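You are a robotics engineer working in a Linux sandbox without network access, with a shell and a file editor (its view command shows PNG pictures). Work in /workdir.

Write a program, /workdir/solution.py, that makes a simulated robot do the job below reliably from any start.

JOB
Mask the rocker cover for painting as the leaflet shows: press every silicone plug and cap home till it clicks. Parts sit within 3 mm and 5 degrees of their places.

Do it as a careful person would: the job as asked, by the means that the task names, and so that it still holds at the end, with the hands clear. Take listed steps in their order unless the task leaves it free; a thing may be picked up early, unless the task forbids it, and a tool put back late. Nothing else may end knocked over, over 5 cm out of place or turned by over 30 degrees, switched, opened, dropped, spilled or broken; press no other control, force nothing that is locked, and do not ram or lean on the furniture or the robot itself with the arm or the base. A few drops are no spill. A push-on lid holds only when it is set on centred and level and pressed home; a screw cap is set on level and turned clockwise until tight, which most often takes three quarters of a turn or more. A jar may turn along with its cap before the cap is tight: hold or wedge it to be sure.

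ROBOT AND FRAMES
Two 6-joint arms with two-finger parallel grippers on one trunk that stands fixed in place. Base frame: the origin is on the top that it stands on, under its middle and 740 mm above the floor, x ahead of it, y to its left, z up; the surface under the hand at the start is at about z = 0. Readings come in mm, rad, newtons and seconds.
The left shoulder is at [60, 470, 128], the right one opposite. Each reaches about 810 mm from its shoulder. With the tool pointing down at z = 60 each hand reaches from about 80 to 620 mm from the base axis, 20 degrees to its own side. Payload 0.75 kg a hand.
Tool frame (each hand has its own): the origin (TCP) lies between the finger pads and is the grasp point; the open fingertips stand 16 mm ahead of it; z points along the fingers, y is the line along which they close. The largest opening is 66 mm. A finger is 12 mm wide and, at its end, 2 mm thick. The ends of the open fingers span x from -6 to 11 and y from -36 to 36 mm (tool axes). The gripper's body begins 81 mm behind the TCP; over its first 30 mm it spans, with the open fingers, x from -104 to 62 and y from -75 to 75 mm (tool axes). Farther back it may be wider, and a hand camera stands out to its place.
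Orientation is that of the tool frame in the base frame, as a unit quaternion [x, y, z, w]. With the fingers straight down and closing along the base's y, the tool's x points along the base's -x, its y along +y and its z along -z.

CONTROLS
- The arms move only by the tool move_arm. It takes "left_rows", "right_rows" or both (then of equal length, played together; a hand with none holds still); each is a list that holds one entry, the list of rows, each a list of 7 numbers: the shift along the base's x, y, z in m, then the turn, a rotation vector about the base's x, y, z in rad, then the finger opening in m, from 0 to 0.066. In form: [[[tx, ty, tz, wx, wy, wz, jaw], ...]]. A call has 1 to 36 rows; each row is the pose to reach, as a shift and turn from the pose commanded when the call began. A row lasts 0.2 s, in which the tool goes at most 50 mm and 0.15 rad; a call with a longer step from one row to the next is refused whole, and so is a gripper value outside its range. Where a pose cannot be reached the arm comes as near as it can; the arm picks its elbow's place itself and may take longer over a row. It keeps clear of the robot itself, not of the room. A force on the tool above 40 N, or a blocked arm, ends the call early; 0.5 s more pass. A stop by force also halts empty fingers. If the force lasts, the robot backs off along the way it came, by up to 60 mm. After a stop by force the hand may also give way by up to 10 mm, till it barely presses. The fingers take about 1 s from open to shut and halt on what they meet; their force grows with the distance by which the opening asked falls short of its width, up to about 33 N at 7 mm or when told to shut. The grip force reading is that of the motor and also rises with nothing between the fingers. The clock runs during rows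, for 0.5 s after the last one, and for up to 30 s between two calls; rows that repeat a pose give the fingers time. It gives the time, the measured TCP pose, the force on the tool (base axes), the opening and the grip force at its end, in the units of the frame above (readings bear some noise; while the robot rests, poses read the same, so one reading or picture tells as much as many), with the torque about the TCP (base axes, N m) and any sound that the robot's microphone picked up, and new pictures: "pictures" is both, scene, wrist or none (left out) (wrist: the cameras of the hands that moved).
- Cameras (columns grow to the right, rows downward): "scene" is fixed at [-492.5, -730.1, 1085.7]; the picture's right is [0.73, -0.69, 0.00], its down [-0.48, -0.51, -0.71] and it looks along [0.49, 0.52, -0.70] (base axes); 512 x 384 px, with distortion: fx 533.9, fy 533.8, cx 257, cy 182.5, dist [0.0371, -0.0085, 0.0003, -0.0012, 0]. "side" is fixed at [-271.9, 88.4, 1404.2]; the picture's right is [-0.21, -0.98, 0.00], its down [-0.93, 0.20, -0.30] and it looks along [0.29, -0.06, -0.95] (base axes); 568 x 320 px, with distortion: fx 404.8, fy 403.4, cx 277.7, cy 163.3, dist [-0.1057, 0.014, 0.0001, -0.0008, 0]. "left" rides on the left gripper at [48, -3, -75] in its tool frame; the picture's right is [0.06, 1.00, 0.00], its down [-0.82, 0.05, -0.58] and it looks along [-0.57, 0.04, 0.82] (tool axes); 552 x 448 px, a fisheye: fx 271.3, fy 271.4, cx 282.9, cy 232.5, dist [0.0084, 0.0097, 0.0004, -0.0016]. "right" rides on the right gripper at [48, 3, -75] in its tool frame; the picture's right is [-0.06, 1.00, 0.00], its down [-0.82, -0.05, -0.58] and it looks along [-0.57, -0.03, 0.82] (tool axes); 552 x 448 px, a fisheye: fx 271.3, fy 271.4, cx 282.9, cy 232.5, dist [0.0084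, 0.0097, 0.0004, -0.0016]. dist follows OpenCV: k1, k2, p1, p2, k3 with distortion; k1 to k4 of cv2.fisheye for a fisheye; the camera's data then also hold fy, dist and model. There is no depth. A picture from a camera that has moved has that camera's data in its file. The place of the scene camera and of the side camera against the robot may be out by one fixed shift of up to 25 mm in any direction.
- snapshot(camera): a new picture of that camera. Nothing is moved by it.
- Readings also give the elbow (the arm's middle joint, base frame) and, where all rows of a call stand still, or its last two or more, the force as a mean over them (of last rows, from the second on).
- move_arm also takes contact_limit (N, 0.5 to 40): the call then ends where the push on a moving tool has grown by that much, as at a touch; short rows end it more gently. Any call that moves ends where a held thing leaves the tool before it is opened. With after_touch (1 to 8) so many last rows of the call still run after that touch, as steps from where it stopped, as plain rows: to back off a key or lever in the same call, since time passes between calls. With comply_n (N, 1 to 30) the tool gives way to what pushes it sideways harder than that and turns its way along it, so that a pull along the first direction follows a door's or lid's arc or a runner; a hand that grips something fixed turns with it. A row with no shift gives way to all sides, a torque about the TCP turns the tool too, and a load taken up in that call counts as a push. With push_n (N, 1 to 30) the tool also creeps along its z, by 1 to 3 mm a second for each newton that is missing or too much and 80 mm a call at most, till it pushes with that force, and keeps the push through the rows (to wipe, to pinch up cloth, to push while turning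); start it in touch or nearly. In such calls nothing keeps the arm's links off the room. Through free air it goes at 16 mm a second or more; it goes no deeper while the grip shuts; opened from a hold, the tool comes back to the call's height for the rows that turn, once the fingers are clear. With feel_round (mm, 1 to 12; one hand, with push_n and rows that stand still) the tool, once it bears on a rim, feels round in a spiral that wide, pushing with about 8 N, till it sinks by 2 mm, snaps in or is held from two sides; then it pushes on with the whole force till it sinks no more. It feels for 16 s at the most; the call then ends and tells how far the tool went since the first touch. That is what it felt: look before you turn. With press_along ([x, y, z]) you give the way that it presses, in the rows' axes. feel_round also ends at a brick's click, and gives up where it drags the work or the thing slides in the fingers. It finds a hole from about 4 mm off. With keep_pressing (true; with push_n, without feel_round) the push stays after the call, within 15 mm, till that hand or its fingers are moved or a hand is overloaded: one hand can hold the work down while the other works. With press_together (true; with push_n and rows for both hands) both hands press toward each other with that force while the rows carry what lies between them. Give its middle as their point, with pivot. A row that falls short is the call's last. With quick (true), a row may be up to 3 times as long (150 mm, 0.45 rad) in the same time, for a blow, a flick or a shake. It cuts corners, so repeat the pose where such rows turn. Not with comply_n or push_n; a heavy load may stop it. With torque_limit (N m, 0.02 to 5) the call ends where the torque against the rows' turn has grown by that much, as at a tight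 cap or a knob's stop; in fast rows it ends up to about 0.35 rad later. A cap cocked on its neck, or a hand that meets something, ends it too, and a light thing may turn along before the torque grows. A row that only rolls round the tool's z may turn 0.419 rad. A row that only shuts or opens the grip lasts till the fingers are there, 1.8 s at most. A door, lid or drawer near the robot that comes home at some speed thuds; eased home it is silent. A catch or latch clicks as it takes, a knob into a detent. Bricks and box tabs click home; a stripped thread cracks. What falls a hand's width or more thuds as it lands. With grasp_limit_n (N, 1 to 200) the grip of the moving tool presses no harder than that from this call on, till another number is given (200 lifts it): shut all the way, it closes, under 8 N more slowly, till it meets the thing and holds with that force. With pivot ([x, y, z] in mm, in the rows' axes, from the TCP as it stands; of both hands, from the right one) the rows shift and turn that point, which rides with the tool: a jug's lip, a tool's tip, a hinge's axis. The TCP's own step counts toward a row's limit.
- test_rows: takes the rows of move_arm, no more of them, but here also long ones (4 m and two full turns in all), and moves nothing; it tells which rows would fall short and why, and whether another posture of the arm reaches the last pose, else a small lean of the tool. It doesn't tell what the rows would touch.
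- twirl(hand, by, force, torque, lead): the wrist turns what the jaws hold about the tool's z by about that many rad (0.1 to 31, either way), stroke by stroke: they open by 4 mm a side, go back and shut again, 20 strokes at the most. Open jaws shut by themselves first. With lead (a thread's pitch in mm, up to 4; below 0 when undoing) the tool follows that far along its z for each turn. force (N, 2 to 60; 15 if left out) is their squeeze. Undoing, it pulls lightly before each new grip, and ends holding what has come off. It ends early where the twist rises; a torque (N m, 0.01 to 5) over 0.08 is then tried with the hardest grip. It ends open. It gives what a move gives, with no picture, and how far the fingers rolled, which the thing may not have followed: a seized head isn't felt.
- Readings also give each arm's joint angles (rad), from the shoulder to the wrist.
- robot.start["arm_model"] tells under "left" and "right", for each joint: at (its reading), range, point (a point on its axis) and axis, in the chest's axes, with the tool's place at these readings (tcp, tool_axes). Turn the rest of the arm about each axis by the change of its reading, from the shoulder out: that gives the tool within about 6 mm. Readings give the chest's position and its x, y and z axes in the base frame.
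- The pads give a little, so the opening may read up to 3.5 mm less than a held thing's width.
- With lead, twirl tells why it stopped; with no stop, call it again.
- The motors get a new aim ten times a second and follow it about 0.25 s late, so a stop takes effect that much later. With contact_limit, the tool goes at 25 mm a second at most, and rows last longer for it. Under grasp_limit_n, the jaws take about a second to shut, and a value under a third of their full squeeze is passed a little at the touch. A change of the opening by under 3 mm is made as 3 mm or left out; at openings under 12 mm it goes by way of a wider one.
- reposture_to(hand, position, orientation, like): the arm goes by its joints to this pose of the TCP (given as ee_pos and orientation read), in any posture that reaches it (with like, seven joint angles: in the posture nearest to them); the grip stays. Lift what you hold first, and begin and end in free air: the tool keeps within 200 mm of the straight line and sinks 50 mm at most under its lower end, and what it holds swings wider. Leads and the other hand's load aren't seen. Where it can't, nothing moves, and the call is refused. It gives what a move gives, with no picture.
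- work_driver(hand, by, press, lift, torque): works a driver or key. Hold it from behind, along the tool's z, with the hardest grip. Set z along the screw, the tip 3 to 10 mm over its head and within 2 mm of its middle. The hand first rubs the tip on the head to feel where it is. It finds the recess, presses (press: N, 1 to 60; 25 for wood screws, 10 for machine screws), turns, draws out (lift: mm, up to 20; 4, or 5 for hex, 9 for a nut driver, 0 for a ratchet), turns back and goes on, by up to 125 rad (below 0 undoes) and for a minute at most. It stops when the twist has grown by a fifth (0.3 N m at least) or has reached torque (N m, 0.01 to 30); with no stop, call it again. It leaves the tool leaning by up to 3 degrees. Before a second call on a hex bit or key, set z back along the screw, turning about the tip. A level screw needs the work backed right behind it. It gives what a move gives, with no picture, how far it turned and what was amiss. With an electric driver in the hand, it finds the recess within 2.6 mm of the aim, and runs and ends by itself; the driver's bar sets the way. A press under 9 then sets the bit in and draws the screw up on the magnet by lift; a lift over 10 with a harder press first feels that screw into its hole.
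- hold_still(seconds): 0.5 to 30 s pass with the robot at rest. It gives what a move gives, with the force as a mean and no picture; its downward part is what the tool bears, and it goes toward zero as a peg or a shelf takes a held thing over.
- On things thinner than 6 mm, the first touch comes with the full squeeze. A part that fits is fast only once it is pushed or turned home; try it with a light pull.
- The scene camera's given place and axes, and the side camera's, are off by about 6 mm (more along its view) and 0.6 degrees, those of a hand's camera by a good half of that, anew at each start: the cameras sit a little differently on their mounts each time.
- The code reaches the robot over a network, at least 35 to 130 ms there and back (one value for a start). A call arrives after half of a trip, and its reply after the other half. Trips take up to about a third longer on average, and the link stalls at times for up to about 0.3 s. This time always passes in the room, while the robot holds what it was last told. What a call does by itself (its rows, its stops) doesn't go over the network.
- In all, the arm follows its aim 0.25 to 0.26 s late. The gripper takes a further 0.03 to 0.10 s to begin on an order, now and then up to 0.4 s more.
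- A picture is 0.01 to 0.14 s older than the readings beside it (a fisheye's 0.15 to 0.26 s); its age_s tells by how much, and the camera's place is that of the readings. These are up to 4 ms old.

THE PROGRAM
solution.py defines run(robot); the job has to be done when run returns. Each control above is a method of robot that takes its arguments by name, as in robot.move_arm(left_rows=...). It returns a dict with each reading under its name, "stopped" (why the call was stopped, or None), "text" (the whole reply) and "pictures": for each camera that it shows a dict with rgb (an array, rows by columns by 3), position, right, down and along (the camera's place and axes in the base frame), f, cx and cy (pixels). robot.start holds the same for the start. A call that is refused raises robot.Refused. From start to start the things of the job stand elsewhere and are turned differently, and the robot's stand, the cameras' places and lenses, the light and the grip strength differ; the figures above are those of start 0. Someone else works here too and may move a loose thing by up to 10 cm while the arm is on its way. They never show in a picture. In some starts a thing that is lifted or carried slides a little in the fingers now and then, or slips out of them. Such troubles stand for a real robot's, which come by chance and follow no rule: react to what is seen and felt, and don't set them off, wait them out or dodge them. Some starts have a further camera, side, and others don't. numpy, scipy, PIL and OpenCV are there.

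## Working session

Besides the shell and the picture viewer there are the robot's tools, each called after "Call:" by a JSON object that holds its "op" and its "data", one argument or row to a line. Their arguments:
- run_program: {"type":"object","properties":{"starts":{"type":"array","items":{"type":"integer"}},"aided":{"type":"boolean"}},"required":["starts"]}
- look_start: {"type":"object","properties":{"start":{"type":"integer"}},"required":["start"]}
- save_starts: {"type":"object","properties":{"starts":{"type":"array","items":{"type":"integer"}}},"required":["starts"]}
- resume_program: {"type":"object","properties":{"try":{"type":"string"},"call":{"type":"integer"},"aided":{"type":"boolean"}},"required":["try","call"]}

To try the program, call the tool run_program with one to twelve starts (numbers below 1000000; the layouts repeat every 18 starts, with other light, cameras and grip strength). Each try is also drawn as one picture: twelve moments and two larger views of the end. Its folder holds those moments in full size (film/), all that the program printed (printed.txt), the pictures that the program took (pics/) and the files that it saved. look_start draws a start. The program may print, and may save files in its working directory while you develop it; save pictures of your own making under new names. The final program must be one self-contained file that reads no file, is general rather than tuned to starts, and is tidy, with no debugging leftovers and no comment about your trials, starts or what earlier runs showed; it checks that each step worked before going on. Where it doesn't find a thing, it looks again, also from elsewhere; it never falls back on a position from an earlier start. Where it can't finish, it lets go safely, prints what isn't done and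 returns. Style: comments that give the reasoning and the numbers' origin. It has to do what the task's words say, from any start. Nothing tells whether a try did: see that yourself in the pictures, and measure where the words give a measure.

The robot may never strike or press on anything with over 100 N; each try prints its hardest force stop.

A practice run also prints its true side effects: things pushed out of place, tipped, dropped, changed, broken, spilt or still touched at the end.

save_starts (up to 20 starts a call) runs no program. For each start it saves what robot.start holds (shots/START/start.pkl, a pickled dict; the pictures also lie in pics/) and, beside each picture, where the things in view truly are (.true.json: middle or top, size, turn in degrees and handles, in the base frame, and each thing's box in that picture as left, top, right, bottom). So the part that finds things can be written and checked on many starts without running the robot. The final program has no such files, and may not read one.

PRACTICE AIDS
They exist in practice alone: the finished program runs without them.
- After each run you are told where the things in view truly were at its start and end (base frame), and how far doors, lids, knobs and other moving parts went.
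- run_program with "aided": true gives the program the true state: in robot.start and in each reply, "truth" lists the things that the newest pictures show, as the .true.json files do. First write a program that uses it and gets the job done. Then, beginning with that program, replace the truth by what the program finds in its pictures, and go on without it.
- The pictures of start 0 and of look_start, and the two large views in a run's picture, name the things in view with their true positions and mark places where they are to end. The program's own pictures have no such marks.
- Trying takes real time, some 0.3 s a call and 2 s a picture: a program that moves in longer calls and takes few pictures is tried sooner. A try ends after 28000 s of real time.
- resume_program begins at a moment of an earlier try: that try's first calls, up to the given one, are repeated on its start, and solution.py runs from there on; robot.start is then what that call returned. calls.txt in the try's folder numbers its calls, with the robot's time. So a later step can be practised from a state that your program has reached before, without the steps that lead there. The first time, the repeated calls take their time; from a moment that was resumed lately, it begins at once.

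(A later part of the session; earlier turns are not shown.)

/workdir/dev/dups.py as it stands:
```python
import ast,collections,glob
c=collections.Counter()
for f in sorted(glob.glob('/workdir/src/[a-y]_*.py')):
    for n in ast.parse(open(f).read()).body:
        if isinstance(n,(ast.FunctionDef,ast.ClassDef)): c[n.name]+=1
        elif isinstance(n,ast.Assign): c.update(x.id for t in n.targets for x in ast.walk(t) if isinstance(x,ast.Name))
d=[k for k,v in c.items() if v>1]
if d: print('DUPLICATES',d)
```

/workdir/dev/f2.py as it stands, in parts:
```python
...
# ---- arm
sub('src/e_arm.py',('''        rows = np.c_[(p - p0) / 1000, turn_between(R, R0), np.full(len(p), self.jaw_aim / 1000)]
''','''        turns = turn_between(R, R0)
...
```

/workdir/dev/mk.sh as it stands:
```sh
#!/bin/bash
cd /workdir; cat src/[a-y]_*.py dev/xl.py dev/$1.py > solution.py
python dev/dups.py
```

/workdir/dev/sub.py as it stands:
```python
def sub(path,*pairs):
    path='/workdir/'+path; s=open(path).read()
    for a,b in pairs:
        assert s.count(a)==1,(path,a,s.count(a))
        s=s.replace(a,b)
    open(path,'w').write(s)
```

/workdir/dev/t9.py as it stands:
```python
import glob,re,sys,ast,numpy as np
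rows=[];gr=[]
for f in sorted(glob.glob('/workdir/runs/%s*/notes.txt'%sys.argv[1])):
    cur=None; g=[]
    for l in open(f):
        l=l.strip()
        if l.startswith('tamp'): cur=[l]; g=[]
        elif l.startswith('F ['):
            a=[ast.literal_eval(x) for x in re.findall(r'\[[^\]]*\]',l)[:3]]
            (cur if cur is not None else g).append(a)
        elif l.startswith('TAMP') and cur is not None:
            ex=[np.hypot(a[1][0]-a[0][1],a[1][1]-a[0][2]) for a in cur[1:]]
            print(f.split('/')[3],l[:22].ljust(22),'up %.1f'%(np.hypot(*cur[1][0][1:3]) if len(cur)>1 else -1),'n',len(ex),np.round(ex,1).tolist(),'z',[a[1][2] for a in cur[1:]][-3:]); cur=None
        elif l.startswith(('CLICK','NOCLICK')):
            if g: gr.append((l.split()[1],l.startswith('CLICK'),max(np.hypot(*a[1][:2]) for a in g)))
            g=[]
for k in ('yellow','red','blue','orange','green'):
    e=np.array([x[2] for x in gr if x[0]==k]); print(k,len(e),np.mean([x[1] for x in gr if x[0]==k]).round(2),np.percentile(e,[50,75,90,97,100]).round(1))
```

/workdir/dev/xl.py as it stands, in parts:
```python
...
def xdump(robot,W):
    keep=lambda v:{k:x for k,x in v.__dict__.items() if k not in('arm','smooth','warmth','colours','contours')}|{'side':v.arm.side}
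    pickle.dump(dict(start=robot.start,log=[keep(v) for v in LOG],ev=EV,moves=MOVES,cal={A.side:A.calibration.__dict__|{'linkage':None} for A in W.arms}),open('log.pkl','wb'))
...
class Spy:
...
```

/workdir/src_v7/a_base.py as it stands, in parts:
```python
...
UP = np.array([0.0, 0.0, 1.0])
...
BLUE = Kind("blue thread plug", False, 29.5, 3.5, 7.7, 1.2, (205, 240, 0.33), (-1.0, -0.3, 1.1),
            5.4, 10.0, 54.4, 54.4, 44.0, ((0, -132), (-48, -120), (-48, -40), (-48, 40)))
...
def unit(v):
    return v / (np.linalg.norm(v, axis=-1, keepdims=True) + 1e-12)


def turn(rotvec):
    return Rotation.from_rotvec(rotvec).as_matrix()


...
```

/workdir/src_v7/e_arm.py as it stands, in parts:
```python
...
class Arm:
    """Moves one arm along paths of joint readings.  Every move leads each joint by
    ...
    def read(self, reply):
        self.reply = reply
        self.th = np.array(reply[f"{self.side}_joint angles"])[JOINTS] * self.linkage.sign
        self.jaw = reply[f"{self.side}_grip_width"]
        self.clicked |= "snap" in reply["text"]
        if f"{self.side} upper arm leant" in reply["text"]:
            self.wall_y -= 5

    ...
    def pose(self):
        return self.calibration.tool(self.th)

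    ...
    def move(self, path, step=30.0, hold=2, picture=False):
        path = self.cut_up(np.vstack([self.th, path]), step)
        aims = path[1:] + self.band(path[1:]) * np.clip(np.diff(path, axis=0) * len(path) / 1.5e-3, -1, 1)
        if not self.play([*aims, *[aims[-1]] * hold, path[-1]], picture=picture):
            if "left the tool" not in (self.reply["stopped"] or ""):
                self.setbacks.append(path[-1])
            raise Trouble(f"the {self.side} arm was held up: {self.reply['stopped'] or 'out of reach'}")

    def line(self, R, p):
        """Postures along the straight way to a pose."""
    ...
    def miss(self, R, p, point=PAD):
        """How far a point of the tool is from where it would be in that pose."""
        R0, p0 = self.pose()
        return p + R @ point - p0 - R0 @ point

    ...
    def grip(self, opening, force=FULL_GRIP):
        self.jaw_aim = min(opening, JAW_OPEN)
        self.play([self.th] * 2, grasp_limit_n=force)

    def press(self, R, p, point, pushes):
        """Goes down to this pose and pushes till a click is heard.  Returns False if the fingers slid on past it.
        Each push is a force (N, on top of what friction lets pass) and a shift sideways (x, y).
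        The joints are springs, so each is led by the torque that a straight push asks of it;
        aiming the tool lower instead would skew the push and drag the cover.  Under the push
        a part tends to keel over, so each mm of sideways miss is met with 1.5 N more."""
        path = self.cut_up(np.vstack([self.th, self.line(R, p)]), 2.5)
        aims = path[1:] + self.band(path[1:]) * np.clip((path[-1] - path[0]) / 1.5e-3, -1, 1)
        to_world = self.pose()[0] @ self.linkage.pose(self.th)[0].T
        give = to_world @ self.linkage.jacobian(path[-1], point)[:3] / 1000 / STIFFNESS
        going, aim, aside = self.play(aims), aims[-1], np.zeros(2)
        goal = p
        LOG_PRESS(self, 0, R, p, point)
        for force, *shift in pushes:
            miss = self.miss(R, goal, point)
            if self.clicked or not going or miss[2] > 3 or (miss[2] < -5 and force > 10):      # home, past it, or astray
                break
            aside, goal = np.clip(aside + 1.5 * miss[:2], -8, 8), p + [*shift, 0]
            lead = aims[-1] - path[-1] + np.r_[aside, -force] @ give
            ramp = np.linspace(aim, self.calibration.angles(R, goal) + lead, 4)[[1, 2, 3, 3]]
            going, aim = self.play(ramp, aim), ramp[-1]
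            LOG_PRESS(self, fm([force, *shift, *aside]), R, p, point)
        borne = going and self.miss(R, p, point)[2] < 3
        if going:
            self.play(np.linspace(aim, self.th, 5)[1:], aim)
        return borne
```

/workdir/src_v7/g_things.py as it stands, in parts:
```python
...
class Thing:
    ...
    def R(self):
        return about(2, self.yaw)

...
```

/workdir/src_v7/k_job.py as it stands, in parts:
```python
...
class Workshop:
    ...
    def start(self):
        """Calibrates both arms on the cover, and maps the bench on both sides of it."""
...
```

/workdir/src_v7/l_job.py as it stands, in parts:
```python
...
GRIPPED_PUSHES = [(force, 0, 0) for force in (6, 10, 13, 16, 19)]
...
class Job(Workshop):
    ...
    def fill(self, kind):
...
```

```bash
cd /workdir/dev; python - <<'E'
from sub import sub
sub('src/e_arm.py',("""        a part tends to keel over, so each mm of sideways miss is met with 1.5 N more.\"\"\"
""","""        a part tends to keel over, so each mm of sideways miss is met with 1.5 N more.  A free
        hand yields 2 to 3 mm to each newton, so over 2 N at a time would set it swinging.\"\"\"
"""),("""            if self.clicked or not going or miss[2] > 3 or (miss[2] < -5 and force > 10):      # home, past it, or astray
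                break
            aside, goal = np.clip(aside + 1.5 * miss[:2], -8, 8), p + [*shift, 0]
""","""            off = np.linalg.norm(miss[:2])
            astray = off > 8 or (miss[2] < -5 and force > 10)
            if self.clicked or not going or miss[2] > 3 or astray:
                break
            aside, goal = np.clip(aside + min(1.5 * off, 2.0) * unit(miss[:2]), -8, 8), p + [*shift, 0]
"""))
E
cat > e23.py <<'E'
JOBS=[]; RNG=np.random.default_rng(int(time.time()))
_press=Arm.press
def _p(arm,R,p,point,pushes):
    if pushes is GRIPPED_PUSHES:
        a=RNG.uniform(0,7); R0,p0=arm.pose(); d=np.array([np.cos(a),np.sin(a),0])
        arm.move(arm.line(R0,p0+RNG.uniform(4,7)*d+(p-p0)[2]*0.5*UP),step=2); print('    INJECTED lean'); return True
    return _press(arm,R,p,point,pushes)
Arm.press=_p
def run(robot):
    t0=time.time(); import sys; out=sys.stdout; sys.stdout=open('notes.txt','w',buffering=1); err=''
    W=Job(Spy(robot))
    try: W.start(); W.fill(BLUE)
    except Exception as e: err=repr(e); traceback.print_exc(file=sys.stdout)
    finally: xdump(robot,W)
    sys.stdout=out; print(len(W.filled),round(time.time()-t0),err)
E
cd ..; dev/mk.sh e23
```

```text
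(no output)
```

Call:
{"op": "run_program", "data": {
  "starts": [161,168,170,175]
}}

```text
start 161: the program ran to its end; ended at 932 s after 358 calls; force stops 0; side effects: none; picture: runs/052_start161/film.png
truly, at the start (base frame, mm): yellow filler plug middle [216.0, 308.0, 28.0], turned -90.0 degrees; red well plug middle [216.0, 238.0, 28.0], turned -90.0 degrees; red well plug middle [352.0, 301.0, 28.0], turned 166.0 degrees; red well plug middle [279.0, 238.0, 28.0], turned -90.0 degrees; blue thread plug middle [363.0, 358.0, 15.0], turned 84.0 degrees; blue thread plug middle [236.0, 172.0, 6.0], turned -146.0 degrees; blue thread plug middle [204.0, 167.0, 6.0], turned 99.0 degrees; blue thread plug middle [311.0, 389.0, 6.0], turned 96.0 degrees; orange stub cap middle [298.0, -216.0, 21.0], turned -173.0 degrees; orange stub cap middle [421.0, -291.0, 9.0], turned 8.0 degrees; green stud cap middle [281.0, -344.0, 13.0], turned -89.0 degrees; green stud cap middle [346.0, -263.0, 18.0], turned -26.0 degrees; green stud cap middle [216.0, -192.0, 6.0], turned 56.0 degrees; green stud cap middle [194.0, -195.0, 6.0], turned 57.0 degrees; masking leaflet middle [524.0, -44.0, 133.0], turned -93.0 degrees; rocker cover middle [270.0, -10.0, 34.0], turned -90.0 degrees
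truly, at the end (base frame, mm): yellow filler plug middle [217.0, 295.0, 28.0], turned -92.0 degrees; red well plug middle [217.0, 225.0, 28.0], turned -92.0 degrees; red well plug middle [353.0, 288.0, 28.0], turned 167.0 degrees; red well plug middle [280.0, 224.0, 28.0], turned -90.0 degrees; blue thread plug middle [223.0, -51.0, 59.0], turned 6.0 degrees; blue thread plug middle [271.0, -143.0, 59.0], turned -50.0 degrees; blue thread plug middle [223.0, 29.0, 59.0], turned 175.0 degrees; blue thread plug middle [223.0, -131.0, 59.0], turned -51.0 degrees; orange stub cap middle [298.0, -216.0, 21.0], turned -173.0 degrees; orange stub cap middle [421.0, -291.0, 9.0], turned 8.0 degrees; green stud cap middle [281.0, -344.0, 13.0], turned -89.0 degrees; green stud cap middle [346.0, -263.0, 18.0], turned -26.0 degrees; green stud cap middle [216.0, -193.0, 6.0], turned 58.0 degrees; green stud cap middle [194.0, -195.0, 6.0], turned 57.0 degrees; rocker cover middle [271.0, -11.0, 34.0], turned -90.0 degrees; plug board middle [275.0, 256.0, 10.0], turned -90.0 degrees
4 514

start 168: the program ran to its end; ended at 827 s after 340 calls; force stops 0; side effects: none; picture: runs/052_start168/film.png
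truly, at the start (base frame, mm): yellow filler plug middle [216.0, 358.0, 28.0], turned -90.0 degrees; red well plug middle [216.0, 288.0, 28.0], turned -90.0 degrees; red well plug middle [302.0, 347.0, 28.0], turned -50.0 degrees; red well plug middle [255.0, 229.0, 14.0], turned -59.0 degrees; blue thread plug middle [198.0, 425.0, 6.0], turned -85.0 degrees; blue thread plug middle [271.0, 412.0, 15.0], turned 86.0 degrees; blue thread plug middle [359.0, 345.0, 18.0], turned 88.0 degrees; blue thread plug middle [369.0, 267.0, 15.0], turned -17.0 degrees; orange stub cap middle [298.0, -194.0, 21.0], turned -108.0 degrees; orange stub cap middle [219.0, -221.0, 21.0], turned 172.0 degrees; green stud cap middle [368.0, -258.0, 6.0], turned 10.0 degrees; green stud cap middle [361.0, -287.0, 12.0], turned -24.0 degrees; green stud cap middle [345.0, -182.0, 18.0], turned -92.0 degrees; green stud cap middle [259.0, -169.0, 18.0], turned -160.0 degrees; rocker cover middle [270.0, 40.0, 34.0], turned -90.0 degrees; masking leaflet middle [513.0, 61.0, 133.0], turned -88.0 degrees
truly, at the end (base frame, mm): yellow filler plug middle [216.0, 358.0, 28.0], turned -90.0 degrees; red well plug middle [215.0, 288.0, 28.0], turned -90.0 degrees; red well plug middle [302.0, 346.0, 28.0], turned -50.0 degrees; red well plug middle [255.0, 228.0, 14.0], turned -60.0 degrees; blue thread plug middle [222.0, 80.0, 59.0], turned -116.0 degrees; blue thread plug middle [270.0, -92.0, 59.0], turned -14.0 degrees; blue thread plug middle [222.0, -80.0, 59.0], turned 74.0 degrees; blue thread plug middle [222.0, 0.0, 59.0], turned 17.0 degrees; orange stub cap middle [298.0, -194.0, 21.0], turned -108.0 degrees; orange stub cap middle [219.0, -221.0, 21.0], turned 172.0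 degrees; green stud cap middle [368.0, -258.0, 6.0], turned 10.0 degrees; green stud cap middle [361.0, -287.0, 12.0], turned -24.0 degrees; green stud cap middle [345.0, -182.0, 18.0], turned -92.0 degrees; green stud cap middle [259.0, -169.0, 18.0], turned -160.0 degrees; rocker cover middle [270.0, 40.0, 34.0], turned -90.0 degrees; cap board middle [269.0, -225.0, 11.0], turned -90.0 degrees
4 475

start 170: the program ran to its end; ended at 669 s after 316 calls; force stops 0; side effects: none; picture: runs/052_start170/film.png
truly, at the start (base frame, mm): yellow filler plug middle [157.0, 306.0, 28.0], turned -84.0 degrees; red well plug middle [162.0, 211.0, 28.0], turned 119.0 degrees; red well plug middle [219.0, 313.0, 28.0], turned -84.0 degrees; red well plug middle [226.0, 269.0, 28.0], turned 77.0 degrees; blue thread plug middle [258.0, 204.0, 18.0], turned -55.0 degrees; blue thread plug middle [302.0, 311.0, 18.0], turned -30.0 degrees; blue thread plug middle [273.0, 355.0, 18.0], turned 110.0 degrees; blue thread plug middle [341.0, 294.0, 6.0], turned -155.0 degrees; orange stub cap middle [170.0, -203.0, 14.0], turned 98.0 degrees; orange stub cap middle [214.0, -239.0, 21.0], turned -15.0 degrees; green stud cap middle [221.0, -358.0, 6.0], turned -111.0 degrees; green stud cap middle [137.0, -353.0, 6.0], turned -137.0 degrees; green stud cap middle [260.0, -364.0, 6.0], turned 101.0 degrees; green stud cap middle [268.0, -217.0, 18.0], turned -170.0 degrees; masking leaflet middle [487.0, -87.0, 133.0], turned -79.0 degrees; rocker cover middle [220.0, -10.0, 34.0], turned -90.0 degrees
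truly, at the end (base frame, mm): yellow filler plug middle [157.0, 306.0, 28.0], turned -84.0 degrees; red well plug middle [162.0, 211.0, 28.0], turned 118.0 degrees; red well plug middle [220.0, 312.0, 28.0], turned -84.0 degrees; red well plug middle [226.0, 268.0, 28.0], turned 77.0 degrees; blue thread plug middle [172.0, -52.0, 59.0], turned 26.0 degrees; blue thread plug middle [221.0, -144.0, 59.0], turned 78.0 degrees; blue thread plug middle [173.0, -132.0, 59.0], turned 49.0 degrees; blue thread plug middle [172.0, 28.0, 59.0], turned 47.0 degrees; orange stub cap middle [170.0, -203.0, 14.0], turned 98.0 degrees; orange stub cap middle [214.0, -239.0, 21.0], turned -15.0 degrees; green stud cap middle [221.0, -358.0, 6.0], turned -111.0 degrees; green stud cap middle [137.0, -353.0, 6.0], turned -137.0 degrees; green stud cap middle [260.0, -364.0, 6.0], turned 101.0 degrees; green stud cap middle [268.0, -217.0, 18.0], turned -170.0 degrees; rocker cover middle [220.0, -12.0, 34.0], turned -90.0 degrees; cap board middle [219.0, -275.0, 11.0], turned -90.0 degrees
4 417

start 175: the program ran to its end; ended at 745 s after 318 calls; force stops 0; side effects: none; picture: runs/052_start175/film.png
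truly, at the start (base frame, mm): yellow filler plug middle [266.0, 358.0, 28.0], turned -90.0 degrees; red well plug middle [349.0, 334.0, 28.0], turned -15.0 degrees; red well plug middle [299.0, 228.0, 14.0], turned -120.0 degrees; red well plug middle [412.0, 364.0, 28.0], turned 26.0 degrees; blue thread plug middle [318.0, 422.0, 6.0], turned -54.0 degrees; blue thread plug middle [274.0, 407.0, 6.0], turned 124.0 degrees; blue thread plug middle [223.0, 381.0, 6.0], turned 159.0 degrees; blue thread plug middle [362.0, 231.0, 6.0], turned -61.0 degrees; orange stub cap middle [418.0, -192.0, 9.0], turned -2.0 degrees; orange stub cap middle [259.0, -259.0, 21.0], turned 93.0 degrees; green stud cap middle [441.0, -272.0, 6.0], turned 80.0 degrees; green stud cap middle [376.0, -207.0, 18.0], turned 43.0 degrees; green stud cap middle [335.0, -293.0, 6.0], turned -107.0 degrees; green stud cap middle [272.0, -151.0, 6.0], turned 104.0 degrees; rocker cover middle [320.0, 40.0, 34.0], turned -90.0 degrees; plug board middle [324.0, 320.0, 10.0], turned -90.0 degrees
truly, at the end (base frame, mm): yellow filler plug middle [266.0, 358.0, 28.0], turned -90.0 degrees; red well plug middle [349.0, 334.0, 28.0], turned -15.0 degrees; red well plug middle [299.0, 228.0, 14.0], turned -120.0 degrees; red well plug middle [412.0, 364.0, 28.0], turned 26.0 degrees; blue thread plug middle [321.0, -93.0, 59.0], turned 166.0 degrees; blue thread plug middle [272.0, 78.0, 59.0], turned 44.0 degrees; blue thread plug middle [273.0, -2.0, 59.0], turned 121.0 degrees; blue thread plug middle [273.0, -82.0, 59.0], turned -79.0 degrees; orange stub cap middle [418.0, -192.0, 9.0], turned -2.0 degrees; orange stub cap middle [259.0, -259.0, 21.0], turned 93.0 degrees; green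 stud cap middle [441.0, -272.0, 6.0], turned 80.0 degrees; green stud cap middle [376.0, -207.0, 18.0], turned 43.0 degrees; green stud cap middle [335.0, -293.0, 6.0], turned -107.0 degrees; green stud cap middle [272.0, -151.0, 6.0], turned 104.0 degrees; rocker cover middle [321.0, 39.0, 34.0], turned -90.0 degrees; cap board middle [324.0, -224.0, 11.0], turned -86.0 degrees
4 444
```

```bash
cd /workdir; python dev/t9.py 052 2>&1 | grep TAMP; grep -h -E "cover|Trying|!!" runs/052*/notes.txt | cut -c1-200
```

```text
052_start161 TAMP CLICK blue thread up 0.7 n 8 [1.5, 1.4, 1.5, 2.8, 2.9, 2.0, 0.5, 0.8] z [0.2, -0.2, 0.0]
052_start161 TAMP CLICK blue thread up 0.7 n 9 [2.8, 0.9, 0.4, 1.2, 1.7, 1.9, 1.9, 0.9, 1.4] z [-0.5, 0.6, 0.1]
052_start161 TAMP CLICK blue thread up 1.4 n 7 [1.4, 0.9, 1.6, 1.9, 2.8, 2.0, 0.6] z [-0.5, -0.4, 0.0]
052_start161 TAMP CLICK blue thread up 0.3 n 8 [0.6, 0.4, 0.4, 0.8, 1.2, 1.2, 1.1, 4.5] z [-0.3, -0.1, -0.7]
052_start168 TAMP CLICK blue thread up 0.4 n 5 [0.7, 0.4, 1.0, 1.0, 0.7] z [0.3, 0.3, -0.1]
052_start168 TAMP CLICK blue thread up 0.7 n 6 [2.1, 0.7, 1.3, 1.1, 1.2, 0.9] z [0.7, 0.7, -0.1]
052_start168 TAMP CLICK blue thread up 0.4 n 7 [0.7, 0.5, 0.3, 3.2, 3.7, 3.4, 1.1] z [-1.2, -1.2, -0.9]
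052_start168 TAMP CLICK blue thread up 0.4 n 5 [0.5, 1.1, 0.4, 0.5, 1.0] z [0.9, 1.1, -0.6]
052_start170 TAMP CLICK blue thread up 0.3 n 5 [0.4, 0.2, 0.2, 1.7, 0.8] z [1.9, 1.0, 0.1]
052_start170 TAMP CLICK blue thread up 0.5 n 6 [0.7, 0.4, 0.4, 0.6, 1.3, 1.1] z [0.3, 0.2, -0.5]
052_start170 TAMP CLICK blue thread up 0.3 n 6 [0.4, 0.0, 0.8, 1.0, 0.6, 0.7] z [-0.1, 0.3, -0.3]
052_start170 TAMP CLICK blue thread up 0.4 n 6 [1.1, 2.4, 0.7, 1.2, 0.9, 0.3] z [0.1, 0.1, -0.2]
052_start175 TAMP CLICK blue thread up 0.4 n 8 [1.4, 1.4, 1.4, 2.1, 1.3, 2.4, 1.8, 1.1] z [-0.5, -0.9, -0.1]
052_start175 TAMP CLICK blue thread up 0.5 n 9 [1.2, 1.3, 0.8, 0.9, 1.5, 0.9, 2.0, 1.5, 0.5] z [-0.3, -1.1, -0.2]
052_start175 TAMP CLICK blue thread up 0.2 n 5 [0.7, 0.7, 1.6, 1.0, 0.6] z [0.9, 0.7, 0.9]
052_start175 TAMP CLICK blue thread up 0.4 n 6 [0.5, 0.5, 0.7, 0.6, 0.6, 0.7] z [-0.5, -0.5, -1.1]
    cover board [  4.84 266.     0.  ] 0.0 [33.6 78. ]
```

```bash
cd /workdir; python - <<'E'
s=open('dev/e23.py').read()
s=s.replace("arm.move(arm.line(R0,p0+RNG.uniform(4,7)*d+(p-p0)[2]*0.5*UP),step=2);","arm.move(arm.line(R0,p+4.5*UP),step=2); arm.move(arm.line(turn(0.2*np.cross(UP,d))@R0,p+R@point+4*UP+0.5*d-turn(0.2*np.cross(UP,d))@R0@point),step=2); arm.grip(30); arm.miss=lambda *a:(arm.__dict__.pop('miss'),np.zeros(3))[1];")
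open('dev/e23.py','w').write(s)
E
dev/mk.sh e23
```

```text
(no output)
```

Call:
{"op": "run_program", "data": {
  "starts": [179,186,188,193]
}}

```text
start 179: the program ran to its end; ended at 776 s after 322 calls; force stops 0; side effects: none; picture: runs/053_start179/film.png
truly, at the start (base frame, mm): yellow filler plug middle [216.0, 308.0, 28.0], turned -90.0 degrees; red well plug middle [216.0, 238.0, 28.0], turned -90.0 degrees; red well plug middle [352.0, 301.0, 28.0], turned 166.0 degrees; red well plug middle [279.0, 238.0, 28.0], turned -90.0 degrees; blue thread plug middle [363.0, 358.0, 15.0], turned 84.0 degrees; blue thread plug middle [237.0, 172.0, 6.0], turned -146.0 degrees; blue thread plug middle [204.0, 167.0, 6.0], turned 99.0 degrees; blue thread plug middle [311.0, 389.0, 6.0], turned 96.0 degrees; orange stub cap middle [298.0, -216.0, 21.0], turned -173.0 degrees; orange stub cap middle [421.0, -291.0, 9.0], turned 8.0 degrees; green stud cap middle [281.0, -344.0, 13.0], turned -89.0 degrees; green stud cap middle [346.0, -263.0, 18.0], turned -26.0 degrees; green stud cap middle [216.0, -192.0, 6.0], turned 56.0 degrees; green stud cap middle [194.0, -195.0, 6.0], turned 57.0 degrees; masking leaflet middle [524.0, -44.0, 133.0], turned -93.0 degrees; rocker cover middle [270.0, -10.0, 34.0], turned -90.0 degrees
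truly, at the end (base frame, mm): yellow filler plug middle [216.0, 308.0, 28.0], turned -90.0 degrees; red well plug middle [216.0, 238.0, 28.0], turned -90.0 degrees; red well plug middle [279.0, 238.0, 28.0], turned -90.0 degrees; blue thread plug middle [270.0, -142.0, 59.0], turned 123.0 degrees; blue thread plug middle [222.0, -49.0, 59.0], turned -77.0 degrees; blue thread plug middle [222.0, 31.0, 59.0], turned 176.0 degrees; blue thread plug middle [222.0, -129.0, 59.0], turned -48.0 degrees; orange stub cap middle [298.0, -216.0, 21.0], turned -173.0 degrees; orange stub cap middle [421.0, -291.0, 9.0], turned 8.0 degrees; green stud cap middle [281.0, -344.0, 13.0], turned -89.0 degrees; green stud cap middle [346.0, -263.0, 18.0], turned -26.0 degrees; green stud cap middle [216.0, -192.0, 6.0], turned 56.0 degrees; green stud cap middle [194.0, -195.0, 6.0], turned 57.0 degrees; rocker cover middle [270.0, -10.0, 34.0], turned -90.0 degrees; plug board middle [274.0, 270.0, 10.0], turned -90.0 degrees; masking leaflet middle [524.0, -44.0, 133.0], turned -93.0 degrees
4 478

start 186: the program ran to its end; ended at 912 s after 379 calls; force stops 0; side effects: none; picture: runs/053_start186/film.png
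truly, at the start (base frame, mm): yellow filler plug middle [216.0, 358.0, 28.0], turned -90.0 degrees; red well plug middle [216.0, 288.0, 28.0], turned -90.0 degrees; red well plug middle [302.0, 346.0, 28.0], turned -50.0 degrees; red well plug middle [255.0, 229.0, 14.0], turned -59.0 degrees; blue thread plug middle [198.0, 425.0, 6.0], turned -85.0 degrees; blue thread plug middle [271.0, 412.0, 15.0], turned 86.0 degrees; blue thread plug middle [359.0, 345.0, 18.0], turned 88.0 degrees; blue thread plug middle [369.0, 267.0, 15.0], turned -17.0 degrees; orange stub cap middle [298.0, -194.0, 21.0], turned -108.0 degrees; orange stub cap middle [219.0, -221.0, 21.0], turned 172.0 degrees; green stud cap middle [368.0, -258.0, 6.0], turned 10.0 degrees; green stud cap middle [361.0, -287.0, 12.0], turned -25.0 degrees; green stud cap middle [345.0, -182.0, 18.0], turned -92.0 degrees; green stud cap middle [259.0, -170.0, 18.0], turned -160.0 degrees; plug board middle [274.0, 320.0, 10.0], turned -90.0 degrees; rocker cover middle [270.0, 40.0, 34.0], turned -90.0 degrees
truly, at the end (base frame, mm): yellow filler plug middle [215.0, 358.0, 28.0], turned -91.0 degrees; red well plug middle [214.0, 288.0, 28.0], turned -91.0 degrees; red well plug middle [301.0, 345.0, 28.0], turned -51.0 degrees; red well plug middle [254.0, 228.0, 14.0], turned -60.0 degrees; blue thread plug middle [270.0, -91.0, 59.0], turned -86.0 degrees; blue thread plug middle [222.0, -79.0, 59.0], turned 41.0 degrees; blue thread plug middle [222.0, 1.0, 59.0], turned 66.0 degrees; blue thread plug middle [222.0, 81.0, 59.0], turned 46.0 degrees; orange stub cap middle [298.0, -194.0, 21.0], turned -108.0 degrees; orange stub cap middle [219.0, -221.0, 21.0], turned 172.0 degrees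; green stud cap middle [368.0, -258.0, 6.0], turned 10.0 degrees; green stud cap middle [361.0, -287.0, 12.0], turned -25.0 degrees; green stud cap middle [345.0, -182.0, 18.0], turned -92.0 degrees; green stud cap middle [259.0, -170.0, 18.0], turned -160.0 degrees; rocker cover middle [270.0, 41.0, 34.0], turned -90.0 degrees; plug board middle [273.0, 319.0, 10.0], turned -91.0 degrees
4 551

start 188: the program ran to its end; ended at 610 s after 272 calls; force stops 0; side effects: none; picture: runs/053_start188/film.png
truly, at the start (base frame, mm): yellow filler plug middle [157.0, 306.0, 28.0], turned -84.0 degrees; red well plug middle [162.0, 211.0, 28.0], turned 119.0 degrees; red well plug middle [219.0, 313.0, 28.0], turned -84.0 degrees; red well plug middle [226.0, 268.0, 28.0], turned 77.0 degrees; blue thread plug middle [258.0, 204.0, 18.0], turned -55.0 degrees; blue thread plug middle [302.0, 311.0, 18.0], turned -30.0 degrees; blue thread plug middle [273.0, 355.0, 18.0], turned 110.0 degrees; blue thread plug middle [342.0, 294.0, 6.0], turned -155.0 degrees; orange stub cap middle [170.0, -203.0, 14.0], turned 98.0 degrees; orange stub cap middle [214.0, -239.0, 21.0], turned -15.0 degrees; green stud cap middle [221.0, -359.0, 6.0], turned -111.0 degrees; green stud cap middle [137.0, -353.0, 6.0], turned -137.0 degrees; green stud cap middle [260.0, -365.0, 6.0], turned 101.0 degrees; green stud cap middle [268.0, -217.0, 18.0], turned -170.0 degrees; masking leaflet middle [487.0, -88.0, 133.0], turned -79.0 degrees; rocker cover middle [220.0, -10.0, 34.0], turned -90.0 degrees
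truly, at the end (base frame, mm): yellow filler plug middle [157.0, 306.0, 28.0], turned -84.0 degrees; red well plug middle [163.0, 211.0, 28.0], turned 119.0 degrees; red well plug middle [219.0, 312.0, 28.0], turned -84.0 degrees; red well plug middle [226.0, 268.0, 28.0], turned 77.0 degrees; blue thread plug middle [172.0, 29.0, 59.0], turned 95.0 degrees; blue thread plug middle [172.0, -131.0, 59.0], turned 58.0 degrees; blue thread plug middle [220.0, -143.0, 59.0], turned 95.0 degrees; blue thread plug middle [172.0, -51.0, 59.0], turned 14.0 degrees; orange stub cap middle [170.0, -203.0, 14.0], turned 98.0 degrees; orange stub cap middle [214.0, -239.0, 21.0], turned -15.0 degrees; green stud cap middle [221.0, -359.0, 6.0], turned -111.0 degrees; green stud cap middle [137.0, -353.0, 6.0], turned -137.0 degrees; green stud cap middle [260.0, -365.0, 6.0], turned 101.0 degrees; green stud cap middle [268.0, -217.0, 18.0], turned -170.0 degrees; rocker cover middle [220.0, -11.0, 34.0], turned -90.0 degrees; cap board middle [219.0, -275.0, 11.0], turned -90.0 degrees
4 396

start 193: the program ran to its end; ended at 748 s after 318 calls; force stops 0; side effects: none; picture: runs/053_start193/film.png
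truly, at the start (base frame, mm): yellow filler plug middle [266.0, 358.0, 28.0], turned -90.0 degrees; red well plug middle [349.0, 334.0, 28.0], turned -15.0 degrees; red well plug middle [299.0, 228.0, 14.0], turned -120.0 degrees; red well plug middle [412.0, 364.0, 28.0], turned 26.0 degrees; blue thread plug middle [318.0, 422.0, 6.0], turned -54.0 degrees; blue thread plug middle [274.0, 407.0, 6.0], turned 124.0 degrees; blue thread plug middle [223.0, 381.0, 6.0], turned 159.0 degrees; blue thread plug middle [362.0, 231.0, 6.0], turned -61.0 degrees; orange stub cap middle [418.0, -192.0, 9.0], turned -2.0 degrees; orange stub cap middle [259.0, -259.0, 21.0], turned 93.0 degrees; green stud cap middle [441.0, -272.0, 6.0], turned 80.0 degrees; green stud cap middle [376.0, -207.0, 18.0], turned 43.0 degrees; green stud cap middle [335.0, -293.0, 6.0], turned -107.0 degrees; green stud cap middle [272.0, -151.0, 6.0], turned 104.0 degrees; rocker cover middle [320.0, 40.0, 34.0], turned -90.0 degrees; plug board middle [324.0, 320.0, 10.0], turned -90.0 degrees
truly, at the end (base frame, mm): yellow filler plug middle [266.0, 358.0, 28.0], turned -90.0 degrees; red well plug middle [349.0, 334.0, 28.0], turned -15.0 degrees; red well plug middle [299.0, 229.0, 14.0], turned -120.0 degrees; red well plug middle [412.0, 364.0, 28.0], turned 26.0 degrees; blue thread plug middle [320.0, -92.0, 59.0], turned -132.0 degrees; blue thread plug middle [272.0, 80.0, 59.0], turned 78.0 degrees; blue thread plug middle [272.0, 0.0, 59.0], turned 133.0 degrees; blue thread plug middle [272.0, -80.0, 59.0], turned -67.0 degrees; orange stub cap middle [418.0, -192.0, 9.0], turned -2.0 degrees; orange stub cap middle [259.0, -259.0, 21.0], turned 93.0 degrees; green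 stud cap middle [441.0, -272.0, 6.0], turned 80.0 degrees; green stud cap middle [376.0, -207.0, 18.0], turned 43.0 degrees; green stud cap middle [335.0, -293.0, 6.0], turned -107.0 degrees; green stud cap middle [272.0, -151.0, 6.0], turned 104.0 degrees; rocker cover middle [320.0, 40.0, 34.0], turned -90.0 degrees; cap board middle [324.0, -224.0, 11.0], turned -86.0 degrees
4 468
```

```bash
cd /workdir; python dev/t9.py 053 2>&1 | grep TAMP; grep -h -E "cover|Trying|!!" runs/053*/notes.txt | cut -c1-200
```

```text
053_start179 TAMP CLICK blue thread up 0.3 n 6 [0.4, 0.4, 0.3, 2.0, 1.2, 1.0] z [0.4, -0.2, -0.1]
053_start179 TAMP CLICK blue thread up 0.3 n 5 [0.4, 0.8, 0.4, 0.2, 0.9] z [1.0, 0.6, 0.6]
053_start179 TAMP CLICK blue thread up 0.0 n 5 [0.7, 2.2, 1.3, 1.1, 0.8] z [1.1, 0.4, 0.7]
053_start179 TAMP CLICK blue thread up 0.9 n 6 [1.2, 0.3, 1.1, 1.1, 1.5, 1.6] z [1.3, -0.6, -0.4]
053_start186 TAMP CLICK blue thread up 1.5 n 6 [1.6, 1.4, 0.2, 0.4, 1.1, 1.7] z [1.1, -0.8, -1.1]
053_start186 TAMP CLICK blue thread up 0.4 n 8 [1.5, 0.6, 0.8, 1.4, 1.8, 1.5, 0.7, 1.2] z [-0.6, -0.3, -0.2]
053_start186 TAMP CLICK blue thread up 0.6 n 8 [0.7, 1.4, 1.3, 0.8, 3.5, 2.5, 2.8, 1.0] z [-0.2, -0.7, 0.2]
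053_start186 TAMP CLICK blue thread up 0.3 n 7 [1.0, 0.6, 1.4, 1.3, 1.7, 0.8, 1.3] z [0.2, 0.3, -0.2]
053_start188 TAMP CLICK blue thread up 0.7 n 3 [0.5, 0.9, 0.5] z [1.7, 1.7, 1.7]
053_start188 TAMP CLICK blue thread up 0.1 n 14 [0.4, 0.5, 0.7, 0.8, 0.4, 0.3, 2.0, 2.4, 0.7, 2.8, 0.8, 4.4, 5.2, 3.2] z [-0.9, -0.7, 0.1]
053_start188 TAMP CLICK blue thread up 0.5 n 8 [1.0, 1.0, 0.1, 0.8, 2.8, 2.1, 0.8, 3.6] z [-1.9, -1.7, -1.4]
053_start188 TAMP CLICK blue thread up 0.3 n 6 [0.3, 0.4, 0.5, 0.9, 0.9, 0.3] z [1.2, 1.2, 0.3]
053_start193 TAMP CLICK blue thread up 0.1 n 9 [1.4, 0.9, 2.7, 2.6, 2.3, 0.8, 0.6, 1.7, 0.2] z [-0.5, 0.1, -0.2]
053_start193 TAMP CLICK blue thread up 0.2 n 5 [1.4, 0.6, 0.3, 0.5, 0.7] z [1.9, 1.2, 0.2]
053_start193 TAMP CLICK blue thread up 0.3 n 5 [1.4, 0.1, 0.1, 0.7, 1.0] z [1.6, 1.0, 0.0]
053_start193 TAMP CLICK blue thread up 0.8 n 7 [0.9, 0.7, 0.5, 1.6, 1.6, 1.8, 1.5] z [-2.1, -2.0, -1.7]
```

```bash
cd /workdir; python - <<'E'
import re
s=open('dev/e23.py').read()
a=s.index("        arm.move(arm.line(R0,p+4.5"); b=s.index("    return _press(arm,R,p,point,pushes)")
s=s[:a]+"""        Rt=turn(0.3*np.cross(UP,d))@R0; mouth=p+R@point+10*UP; q=point+10*R0.T@UP
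        arm.move(arm.line(R0,p+3*UP),step=2); arm.move(arm.line(Rt,mouth+3*UP-Rt@q+1.0*d),step=2); print('    INJECTED lean')
        _press(arm,Rt,mouth-Rt@q+1.0*d,q,pushes[:2]); arm.miss=lambda *a:(arm.__dict__.pop('miss',0),np.zeros(3))[1]
        if arm.clicked: del arm.miss
        return True
"""+s[b:]
open('dev/e23.py','w').write(s)
E
dev/mk.sh e23
```

```text
(no output)
```

Call:
{"op": "run_program", "data": {
  "starts": [143,150,152,157]
}}

```text
start 143: the program ran to its end; ended at 849 s after 372 calls; force stops 0; side effects: none; picture: runs/054_start143/film.png
truly, at the start (base frame, mm): yellow filler plug middle [216.0, 308.0, 28.0], turned -90.0 degrees; red well plug middle [216.0, 238.0, 28.0], turned -90.0 degrees; red well plug middle [352.0, 301.0, 28.0], turned 166.0 degrees; red well plug middle [279.0, 238.0, 28.0], turned -90.0 degrees; blue thread plug middle [363.0, 358.0, 15.0], turned 84.0 degrees; blue thread plug middle [237.0, 172.0, 6.0], turned -146.0 degrees; blue thread plug middle [204.0, 167.0, 6.0], turned 99.0 degrees; blue thread plug middle [311.0, 389.0, 6.0], turned 96.0 degrees; orange stub cap middle [298.0, -216.0, 21.0], turned -173.0 degrees; orange stub cap middle [421.0, -291.0, 9.0], turned 8.0 degrees; green stud cap middle [281.0, -344.0, 13.0], turned -89.0 degrees; green stud cap middle [346.0, -263.0, 18.0], turned -26.0 degrees; green stud cap middle [216.0, -192.0, 6.0], turned 56.0 degrees; green stud cap middle [194.0, -195.0, 6.0], turned 57.0 degrees; masking leaflet middle [524.0, -44.0, 133.0], turned -93.0 degrees; rocker cover middle [270.0, -10.0, 34.0], turned -90.0 degrees
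truly, at the end (base frame, mm): yellow filler plug middle [216.0, 308.0, 28.0], turned -90.0 degrees; red well plug middle [216.0, 238.0, 28.0], turned -90.0 degrees; red well plug middle [352.0, 301.0, 28.0], turned 166.0 degrees; red well plug middle [279.0, 238.0, 28.0], turned -90.0 degrees; blue thread plug middle [274.0, -141.0, 59.0], turned 112.0 degrees; blue thread plug middle [225.0, -50.0, 59.0], turned -88.0 degrees; blue thread plug middle [224.0, 30.0, 59.0], turned -176.0 degrees; blue thread plug middle [226.0, -130.0, 59.0], turned -24.0 degrees; orange stub cap middle [298.0, -216.0, 21.0], turned -173.0 degrees; orange stub cap middle [421.0, -291.0, 9.0], turned 8.0 degrees; green stud cap middle [281.0, -344.0, 13.0], turned -89.0 degrees; green stud cap middle [346.0, -263.0, 18.0], turned -26.0 degrees; green stud cap middle [216.0, -193.0, 6.0], turned 58.0 degrees; green stud cap middle [194.0, -195.0, 6.0], turned 57.0 degrees; rocker cover middle [272.0, -9.0, 34.0], turned -89.0 degrees; plug board middle [274.0, 270.0, 10.0], turned -90.0 degrees
4 574

start 150: the program ran to its end; ended at 919 s after 372 calls; force stops 0; side effects: none; picture: runs/054_start150/film.png
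truly, at the start (base frame, mm): yellow filler plug middle [216.0, 358.0, 28.0], turned -90.0 degrees; red well plug middle [216.0, 288.0, 28.0], turned -90.0 degrees; red well plug middle [302.0, 347.0, 28.0], turned -50.0 degrees; red well plug middle [255.0, 229.0, 14.0], turned -59.0 degrees; blue thread plug middle [198.0, 425.0, 6.0], turned -85.0 degrees; blue thread plug middle [271.0, 412.0, 15.0], turned 86.0 degrees; blue thread plug middle [359.0, 345.0, 18.0], turned 88.0 degrees; blue thread plug middle [369.0, 267.0, 15.0], turned -17.0 degrees; orange stub cap middle [298.0, -194.0, 21.0], turned -108.0 degrees; orange stub cap middle [219.0, -221.0, 21.0], turned 172.0 degrees; green stud cap middle [368.0, -258.0, 6.0], turned 10.0 degrees; green stud cap middle [361.0, -287.0, 12.0], turned -24.0 degrees; green stud cap middle [345.0, -182.0, 18.0], turned -92.0 degrees; green stud cap middle [259.0, -169.0, 18.0], turned -160.0 degrees; rocker cover middle [270.0, 40.0, 34.0], turned -90.0 degrees; masking leaflet middle [513.0, 61.0, 133.0], turned -88.0 degrees
truly, at the end (base frame, mm): yellow filler plug middle [215.0, 359.0, 28.0], turned -90.0 degrees; red well plug middle [215.0, 289.0, 28.0], turned -90.0 degrees; red well plug middle [301.0, 347.0, 28.0], turned -50.0 degrees; red well plug middle [255.0, 229.0, 12.0], turned -35.0 degrees; blue thread plug middle [267.0, -91.0, 59.0], turned -57.0 degrees; blue thread plug middle [221.0, 82.0, 59.0], turned 81.0 degrees; blue thread plug middle [219.0, -78.0, 59.0], turned 70.0 degrees; blue thread plug middle [220.0, 2.0, 59.0], turned -8.0 degrees; orange stub cap middle [298.0, -194.0, 21.0], turned -108.0 degrees; orange stub cap middle [219.0, -221.0, 21.0], turned 172.0 degrees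; green stud cap middle [368.0, -258.0, 6.0], turned 10.0 degrees; green stud cap middle [361.0, -287.0, 12.0], turned -24.0 degrees; green stud cap middle [345.0, -182.0, 18.0], turned -92.0 degrees; green stud cap middle [259.0, -169.0, 18.0], turned -160.0 degrees; rocker cover middle [268.0, 41.0, 34.0], turned -90.0 degrees; plug board middle [273.0, 320.0, 10.0], turned -90.0 degrees
4 615

start 152: the program ran to its end; ended at 694 s after 312 calls; force stops 0; side effects: none; picture: runs/054_start152/film.png
truly, at the start (base frame, mm): yellow filler plug middle [157.0, 306.0, 28.0], turned -84.0 degrees; red well plug middle [162.0, 211.0, 28.0], turned 119.0 degrees; red well plug middle [219.0, 313.0, 28.0], turned -84.0 degrees; red well plug middle [226.0, 268.0, 28.0], turned 77.0 degrees; blue thread plug middle [258.0, 204.0, 18.0], turned -55.0 degrees; blue thread plug middle [302.0, 311.0, 18.0], turned -30.0 degrees; blue thread plug middle [273.0, 355.0, 18.0], turned 110.0 degrees; blue thread plug middle [342.0, 294.0, 6.0], turned -155.0 degrees; orange stub cap middle [170.0, -203.0, 14.0], turned 98.0 degrees; orange stub cap middle [214.0, -239.0, 21.0], turned -15.0 degrees; green stud cap middle [221.0, -359.0, 6.0], turned -111.0 degrees; green stud cap middle [137.0, -353.0, 6.0], turned -137.0 degrees; green stud cap middle [260.0, -365.0, 6.0], turned 101.0 degrees; green stud cap middle [268.0, -217.0, 18.0], turned -170.0 degrees; masking leaflet middle [487.0, -88.0, 133.0], turned -79.0 degrees; rocker cover middle [220.0, -10.0, 34.0], turned -90.0 degrees
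truly, at the end (base frame, mm): yellow filler plug middle [156.0, 304.0, 28.0], turned -84.0 degrees; red well plug middle [162.0, 209.0, 28.0], turned 119.0 degrees; red well plug middle [219.0, 311.0, 28.0], turned -84.0 degrees; red well plug middle [226.0, 267.0, 28.0], turned 77.0 degrees; blue thread plug middle [173.0, -52.0, 59.0], turned 17.0 degrees; blue thread plug middle [221.0, -144.0, 59.0], turned 77.0 degrees; blue thread plug middle [173.0, -132.0, 59.0], turned 13.0 degrees; blue thread plug middle [173.0, 28.0, 59.0], turned 101.0 degrees; orange stub cap middle [170.0, -203.0, 14.0], turned 98.0 degrees; orange stub cap middle [214.0, -239.0, 21.0], turned -15.0 degrees; green stud cap middle [221.0, -359.0, 6.0], turned -111.0 degrees; green stud cap middle [137.0, -353.0, 6.0], turned -137.0 degrees; green stud cap middle [260.0, -365.0, 6.0], turned 101.0 degrees; green stud cap middle [268.0, -217.0, 18.0], turned -170.0 degrees; rocker cover middle [221.0, -12.0, 34.0], turned -90.0 degrees; cap board middle [219.0, -275.0, 11.0], turned -90.0 degrees
4 466

start 157: the program ran to its end; ended at 1068 s after 454 calls; force stops 0; side effects: none; picture: runs/054_start157/film.png
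truly, at the start (base frame, mm): yellow filler plug middle [266.0, 358.0, 28.0], turned -90.0 degrees; red well plug middle [349.0, 334.0, 28.0], turned -15.0 degrees; red well plug middle [299.0, 228.0, 14.0], turned -120.0 degrees; red well plug middle [412.0, 364.0, 28.0], turned 26.0 degrees; blue thread plug middle [318.0, 422.0, 6.0], turned -54.0 degrees; blue thread plug middle [275.0, 406.0, 6.0], turned 123.0 degrees; blue thread plug middle [224.0, 381.0, 6.0], turned 159.0 degrees; blue thread plug middle [362.0, 231.0, 6.0], turned -61.0 degrees; orange stub cap middle [418.0, -192.0, 9.0], turned -2.0 degrees; orange stub cap middle [259.0, -259.0, 21.0], turned 93.0 degrees; green stud cap middle [441.0, -272.0, 6.0], turned 80.0 degrees; green stud cap middle [376.0, -207.0, 18.0], turned 43.0 degrees; green stud cap middle [335.0, -293.0, 6.0], turned -107.0 degrees; green stud cap middle [272.0, -152.0, 6.0], turned 104.0 degrees; rocker cover middle [320.0, 40.0, 34.0], turned -90.0 degrees; plug board middle [324.0, 320.0, 10.0], turned -90.0 degrees
truly, at the end (base frame, mm): yellow filler plug middle [266.0, 358.0, 28.0], turned -90.0 degrees; red well plug middle [349.0, 334.0, 28.0], turned -15.0 degrees; red well plug middle [299.0, 228.0, 14.0], turned -121.0 degrees; red well plug middle [412.0, 364.0, 28.0], turned 26.0 degrees; blue thread plug middle [327.0, -98.0, 59.0], turned 169.0 degrees; blue thread plug middle [277.0, -7.0, 59.0], turned 31.0 degrees; blue thread plug middle [275.0, 73.0, 59.0], turned -126.0 degrees; blue thread plug middle [279.0, -87.0, 59.0], turned -83.0 degrees; orange stub cap middle [418.0, -192.0, 9.0], turned -2.0 degrees; orange stub cap middle [259.0, -259.0, 21.0], turned 93.0 degrees; green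 stud cap middle [441.0, -272.0, 6.0], turned 80.0 degrees; green stud cap middle [376.0, -207.0, 18.0], turned 43.0 degrees; green stud cap middle [335.0, -293.0, 6.0], turned -107.0 degrees; green stud cap middle [272.0, -152.0, 6.0], turned 104.0 degrees; rocker cover middle [324.0, 34.0, 34.0], turned -89.0 degrees; cap board middle [324.0, -224.0, 11.0], turned -86.0 degrees
4 727
```

```bash
cd /workdir; python dev/t9.py 054 2>&1 | grep TAMP; grep -h -E "cover|Trying|!!" runs/054*/notes.txt | cut -c1-200
```

```text
054_start143 TAMP CLICK blue thread up 0.3 n 7 [0.7, 1.0, 1.0, 1.7, 0.7, 0.8, 1.8] z [-0.6, -1.1, -1.0]
054_start143 TAMP CLICK blue thread up 5.2 n 12 [3.4, 1.7, 1.1, 1.4, 1.6, 2.2, 1.2, 1.3, 1.8, 6.5, 4.1, 4.1] z [0.2, 0.0, -0.4]
054_start143 TAMP NOCLICK blue thre up 0.5 n 10 [1.1, 4.2, 5.6, 5.2, 2.9, 2.7, 1.9, 2.1, 6.6, 10.3] z [-0.5, -1.9, -1.8]
054_start143 TAMP CLICK blue thread up 5.3 n 4 [0.7, 0.6, 0.8, 0.8] z [-1.2, -1.7, -1.3]
054_start143 TAMP CLICK blue thread up 1.4 n 5 [1.8, 0.1, 0.7, 0.7, 1.1] z [1.4, 1.4, -0.2]
054_start150 TAMP CLICK blue thread up 5.3 n 5 [2.1, 1.5, 0.7, 0.7, 0.6] z [-0.6, -0.5, -0.6]
054_start150 TAMP CLICK blue thread up 0.4 n 13 [2.9, 2.5, 0.7, 2.0, 1.6, 0.6, 1.1, 2.2, 1.0, 6.6, 6.6, 2.1, 3.6] z [0.4, 0.0, 0.7]
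054_start150 TAMP CLICK blue thread up 0.4 n 5 [0.3, 0.3, 0.5, 1.1, 1.1] z [1.7, 1.6, 0.5]
054_start150 TAMP CLICK blue thread up 0.6 n 6 [1.2, 0.8, 0.4, 0.6, 0.3, 1.3] z [1.2, 0.9, -0.1]
054_start152 TAMP CLICK blue thread up 5.0 n 5 [2.1, 0.9, 1.8, 1.7, 1.6] z [0.3, 0.4, 0.1]
054_start152 TAMP CLICK blue thread up 5.8 n 5 [2.1, 1.2, 3.0, 1.6, 1.6] z [0.4, 0.6, 0.9]
054_start152 TAMP CLICK blue thread up 5.0 n 4 [4.7, 3.3, 1.7, 1.1] z [-0.4, -0.6, 0.4]
054_start152 TAMP CLICK blue thread up 0.2 n 5 [0.2, 0.2, 0.9, 1.8, 0.8] z [1.6, 0.8, 0.6]
054_start157 TAMP CLICK blue thread up 0.5 n 5 [0.4, 0.4, 0.6, 0.9, 0.2] z [1.4, 0.7, 0.7]
054_start157 TAMP CLICK blue thread up 0.6 n 7 [2.1, 0.3, 1.2, 1.4, 1.2, 1.5, 1.4] z [0.2, 0.5, 0.5]
054_start157 TAMP CLICK blue thread up 0.2 n 5 [1.3, 0.5, 0.2, 0.2, 0.5] z [2.0, 2.3, 0.6]
054_start157 TAMP CLICK blue thread up 0.1 n 6 [0.4, 0.4, 0.8, 2.7, 1.7, 0.3] z [0.5, -0.1, 0.7]
    cover follows [3.34 1.03 0.  ] 0.0
    cover follows [ 0.24 -3.43  0.  ] 0.01
    cover follows [ 3.2  -1.38  0.  ] 0.01
    cover follows [ 2.84 -6.86  0.  ] 0.02
```

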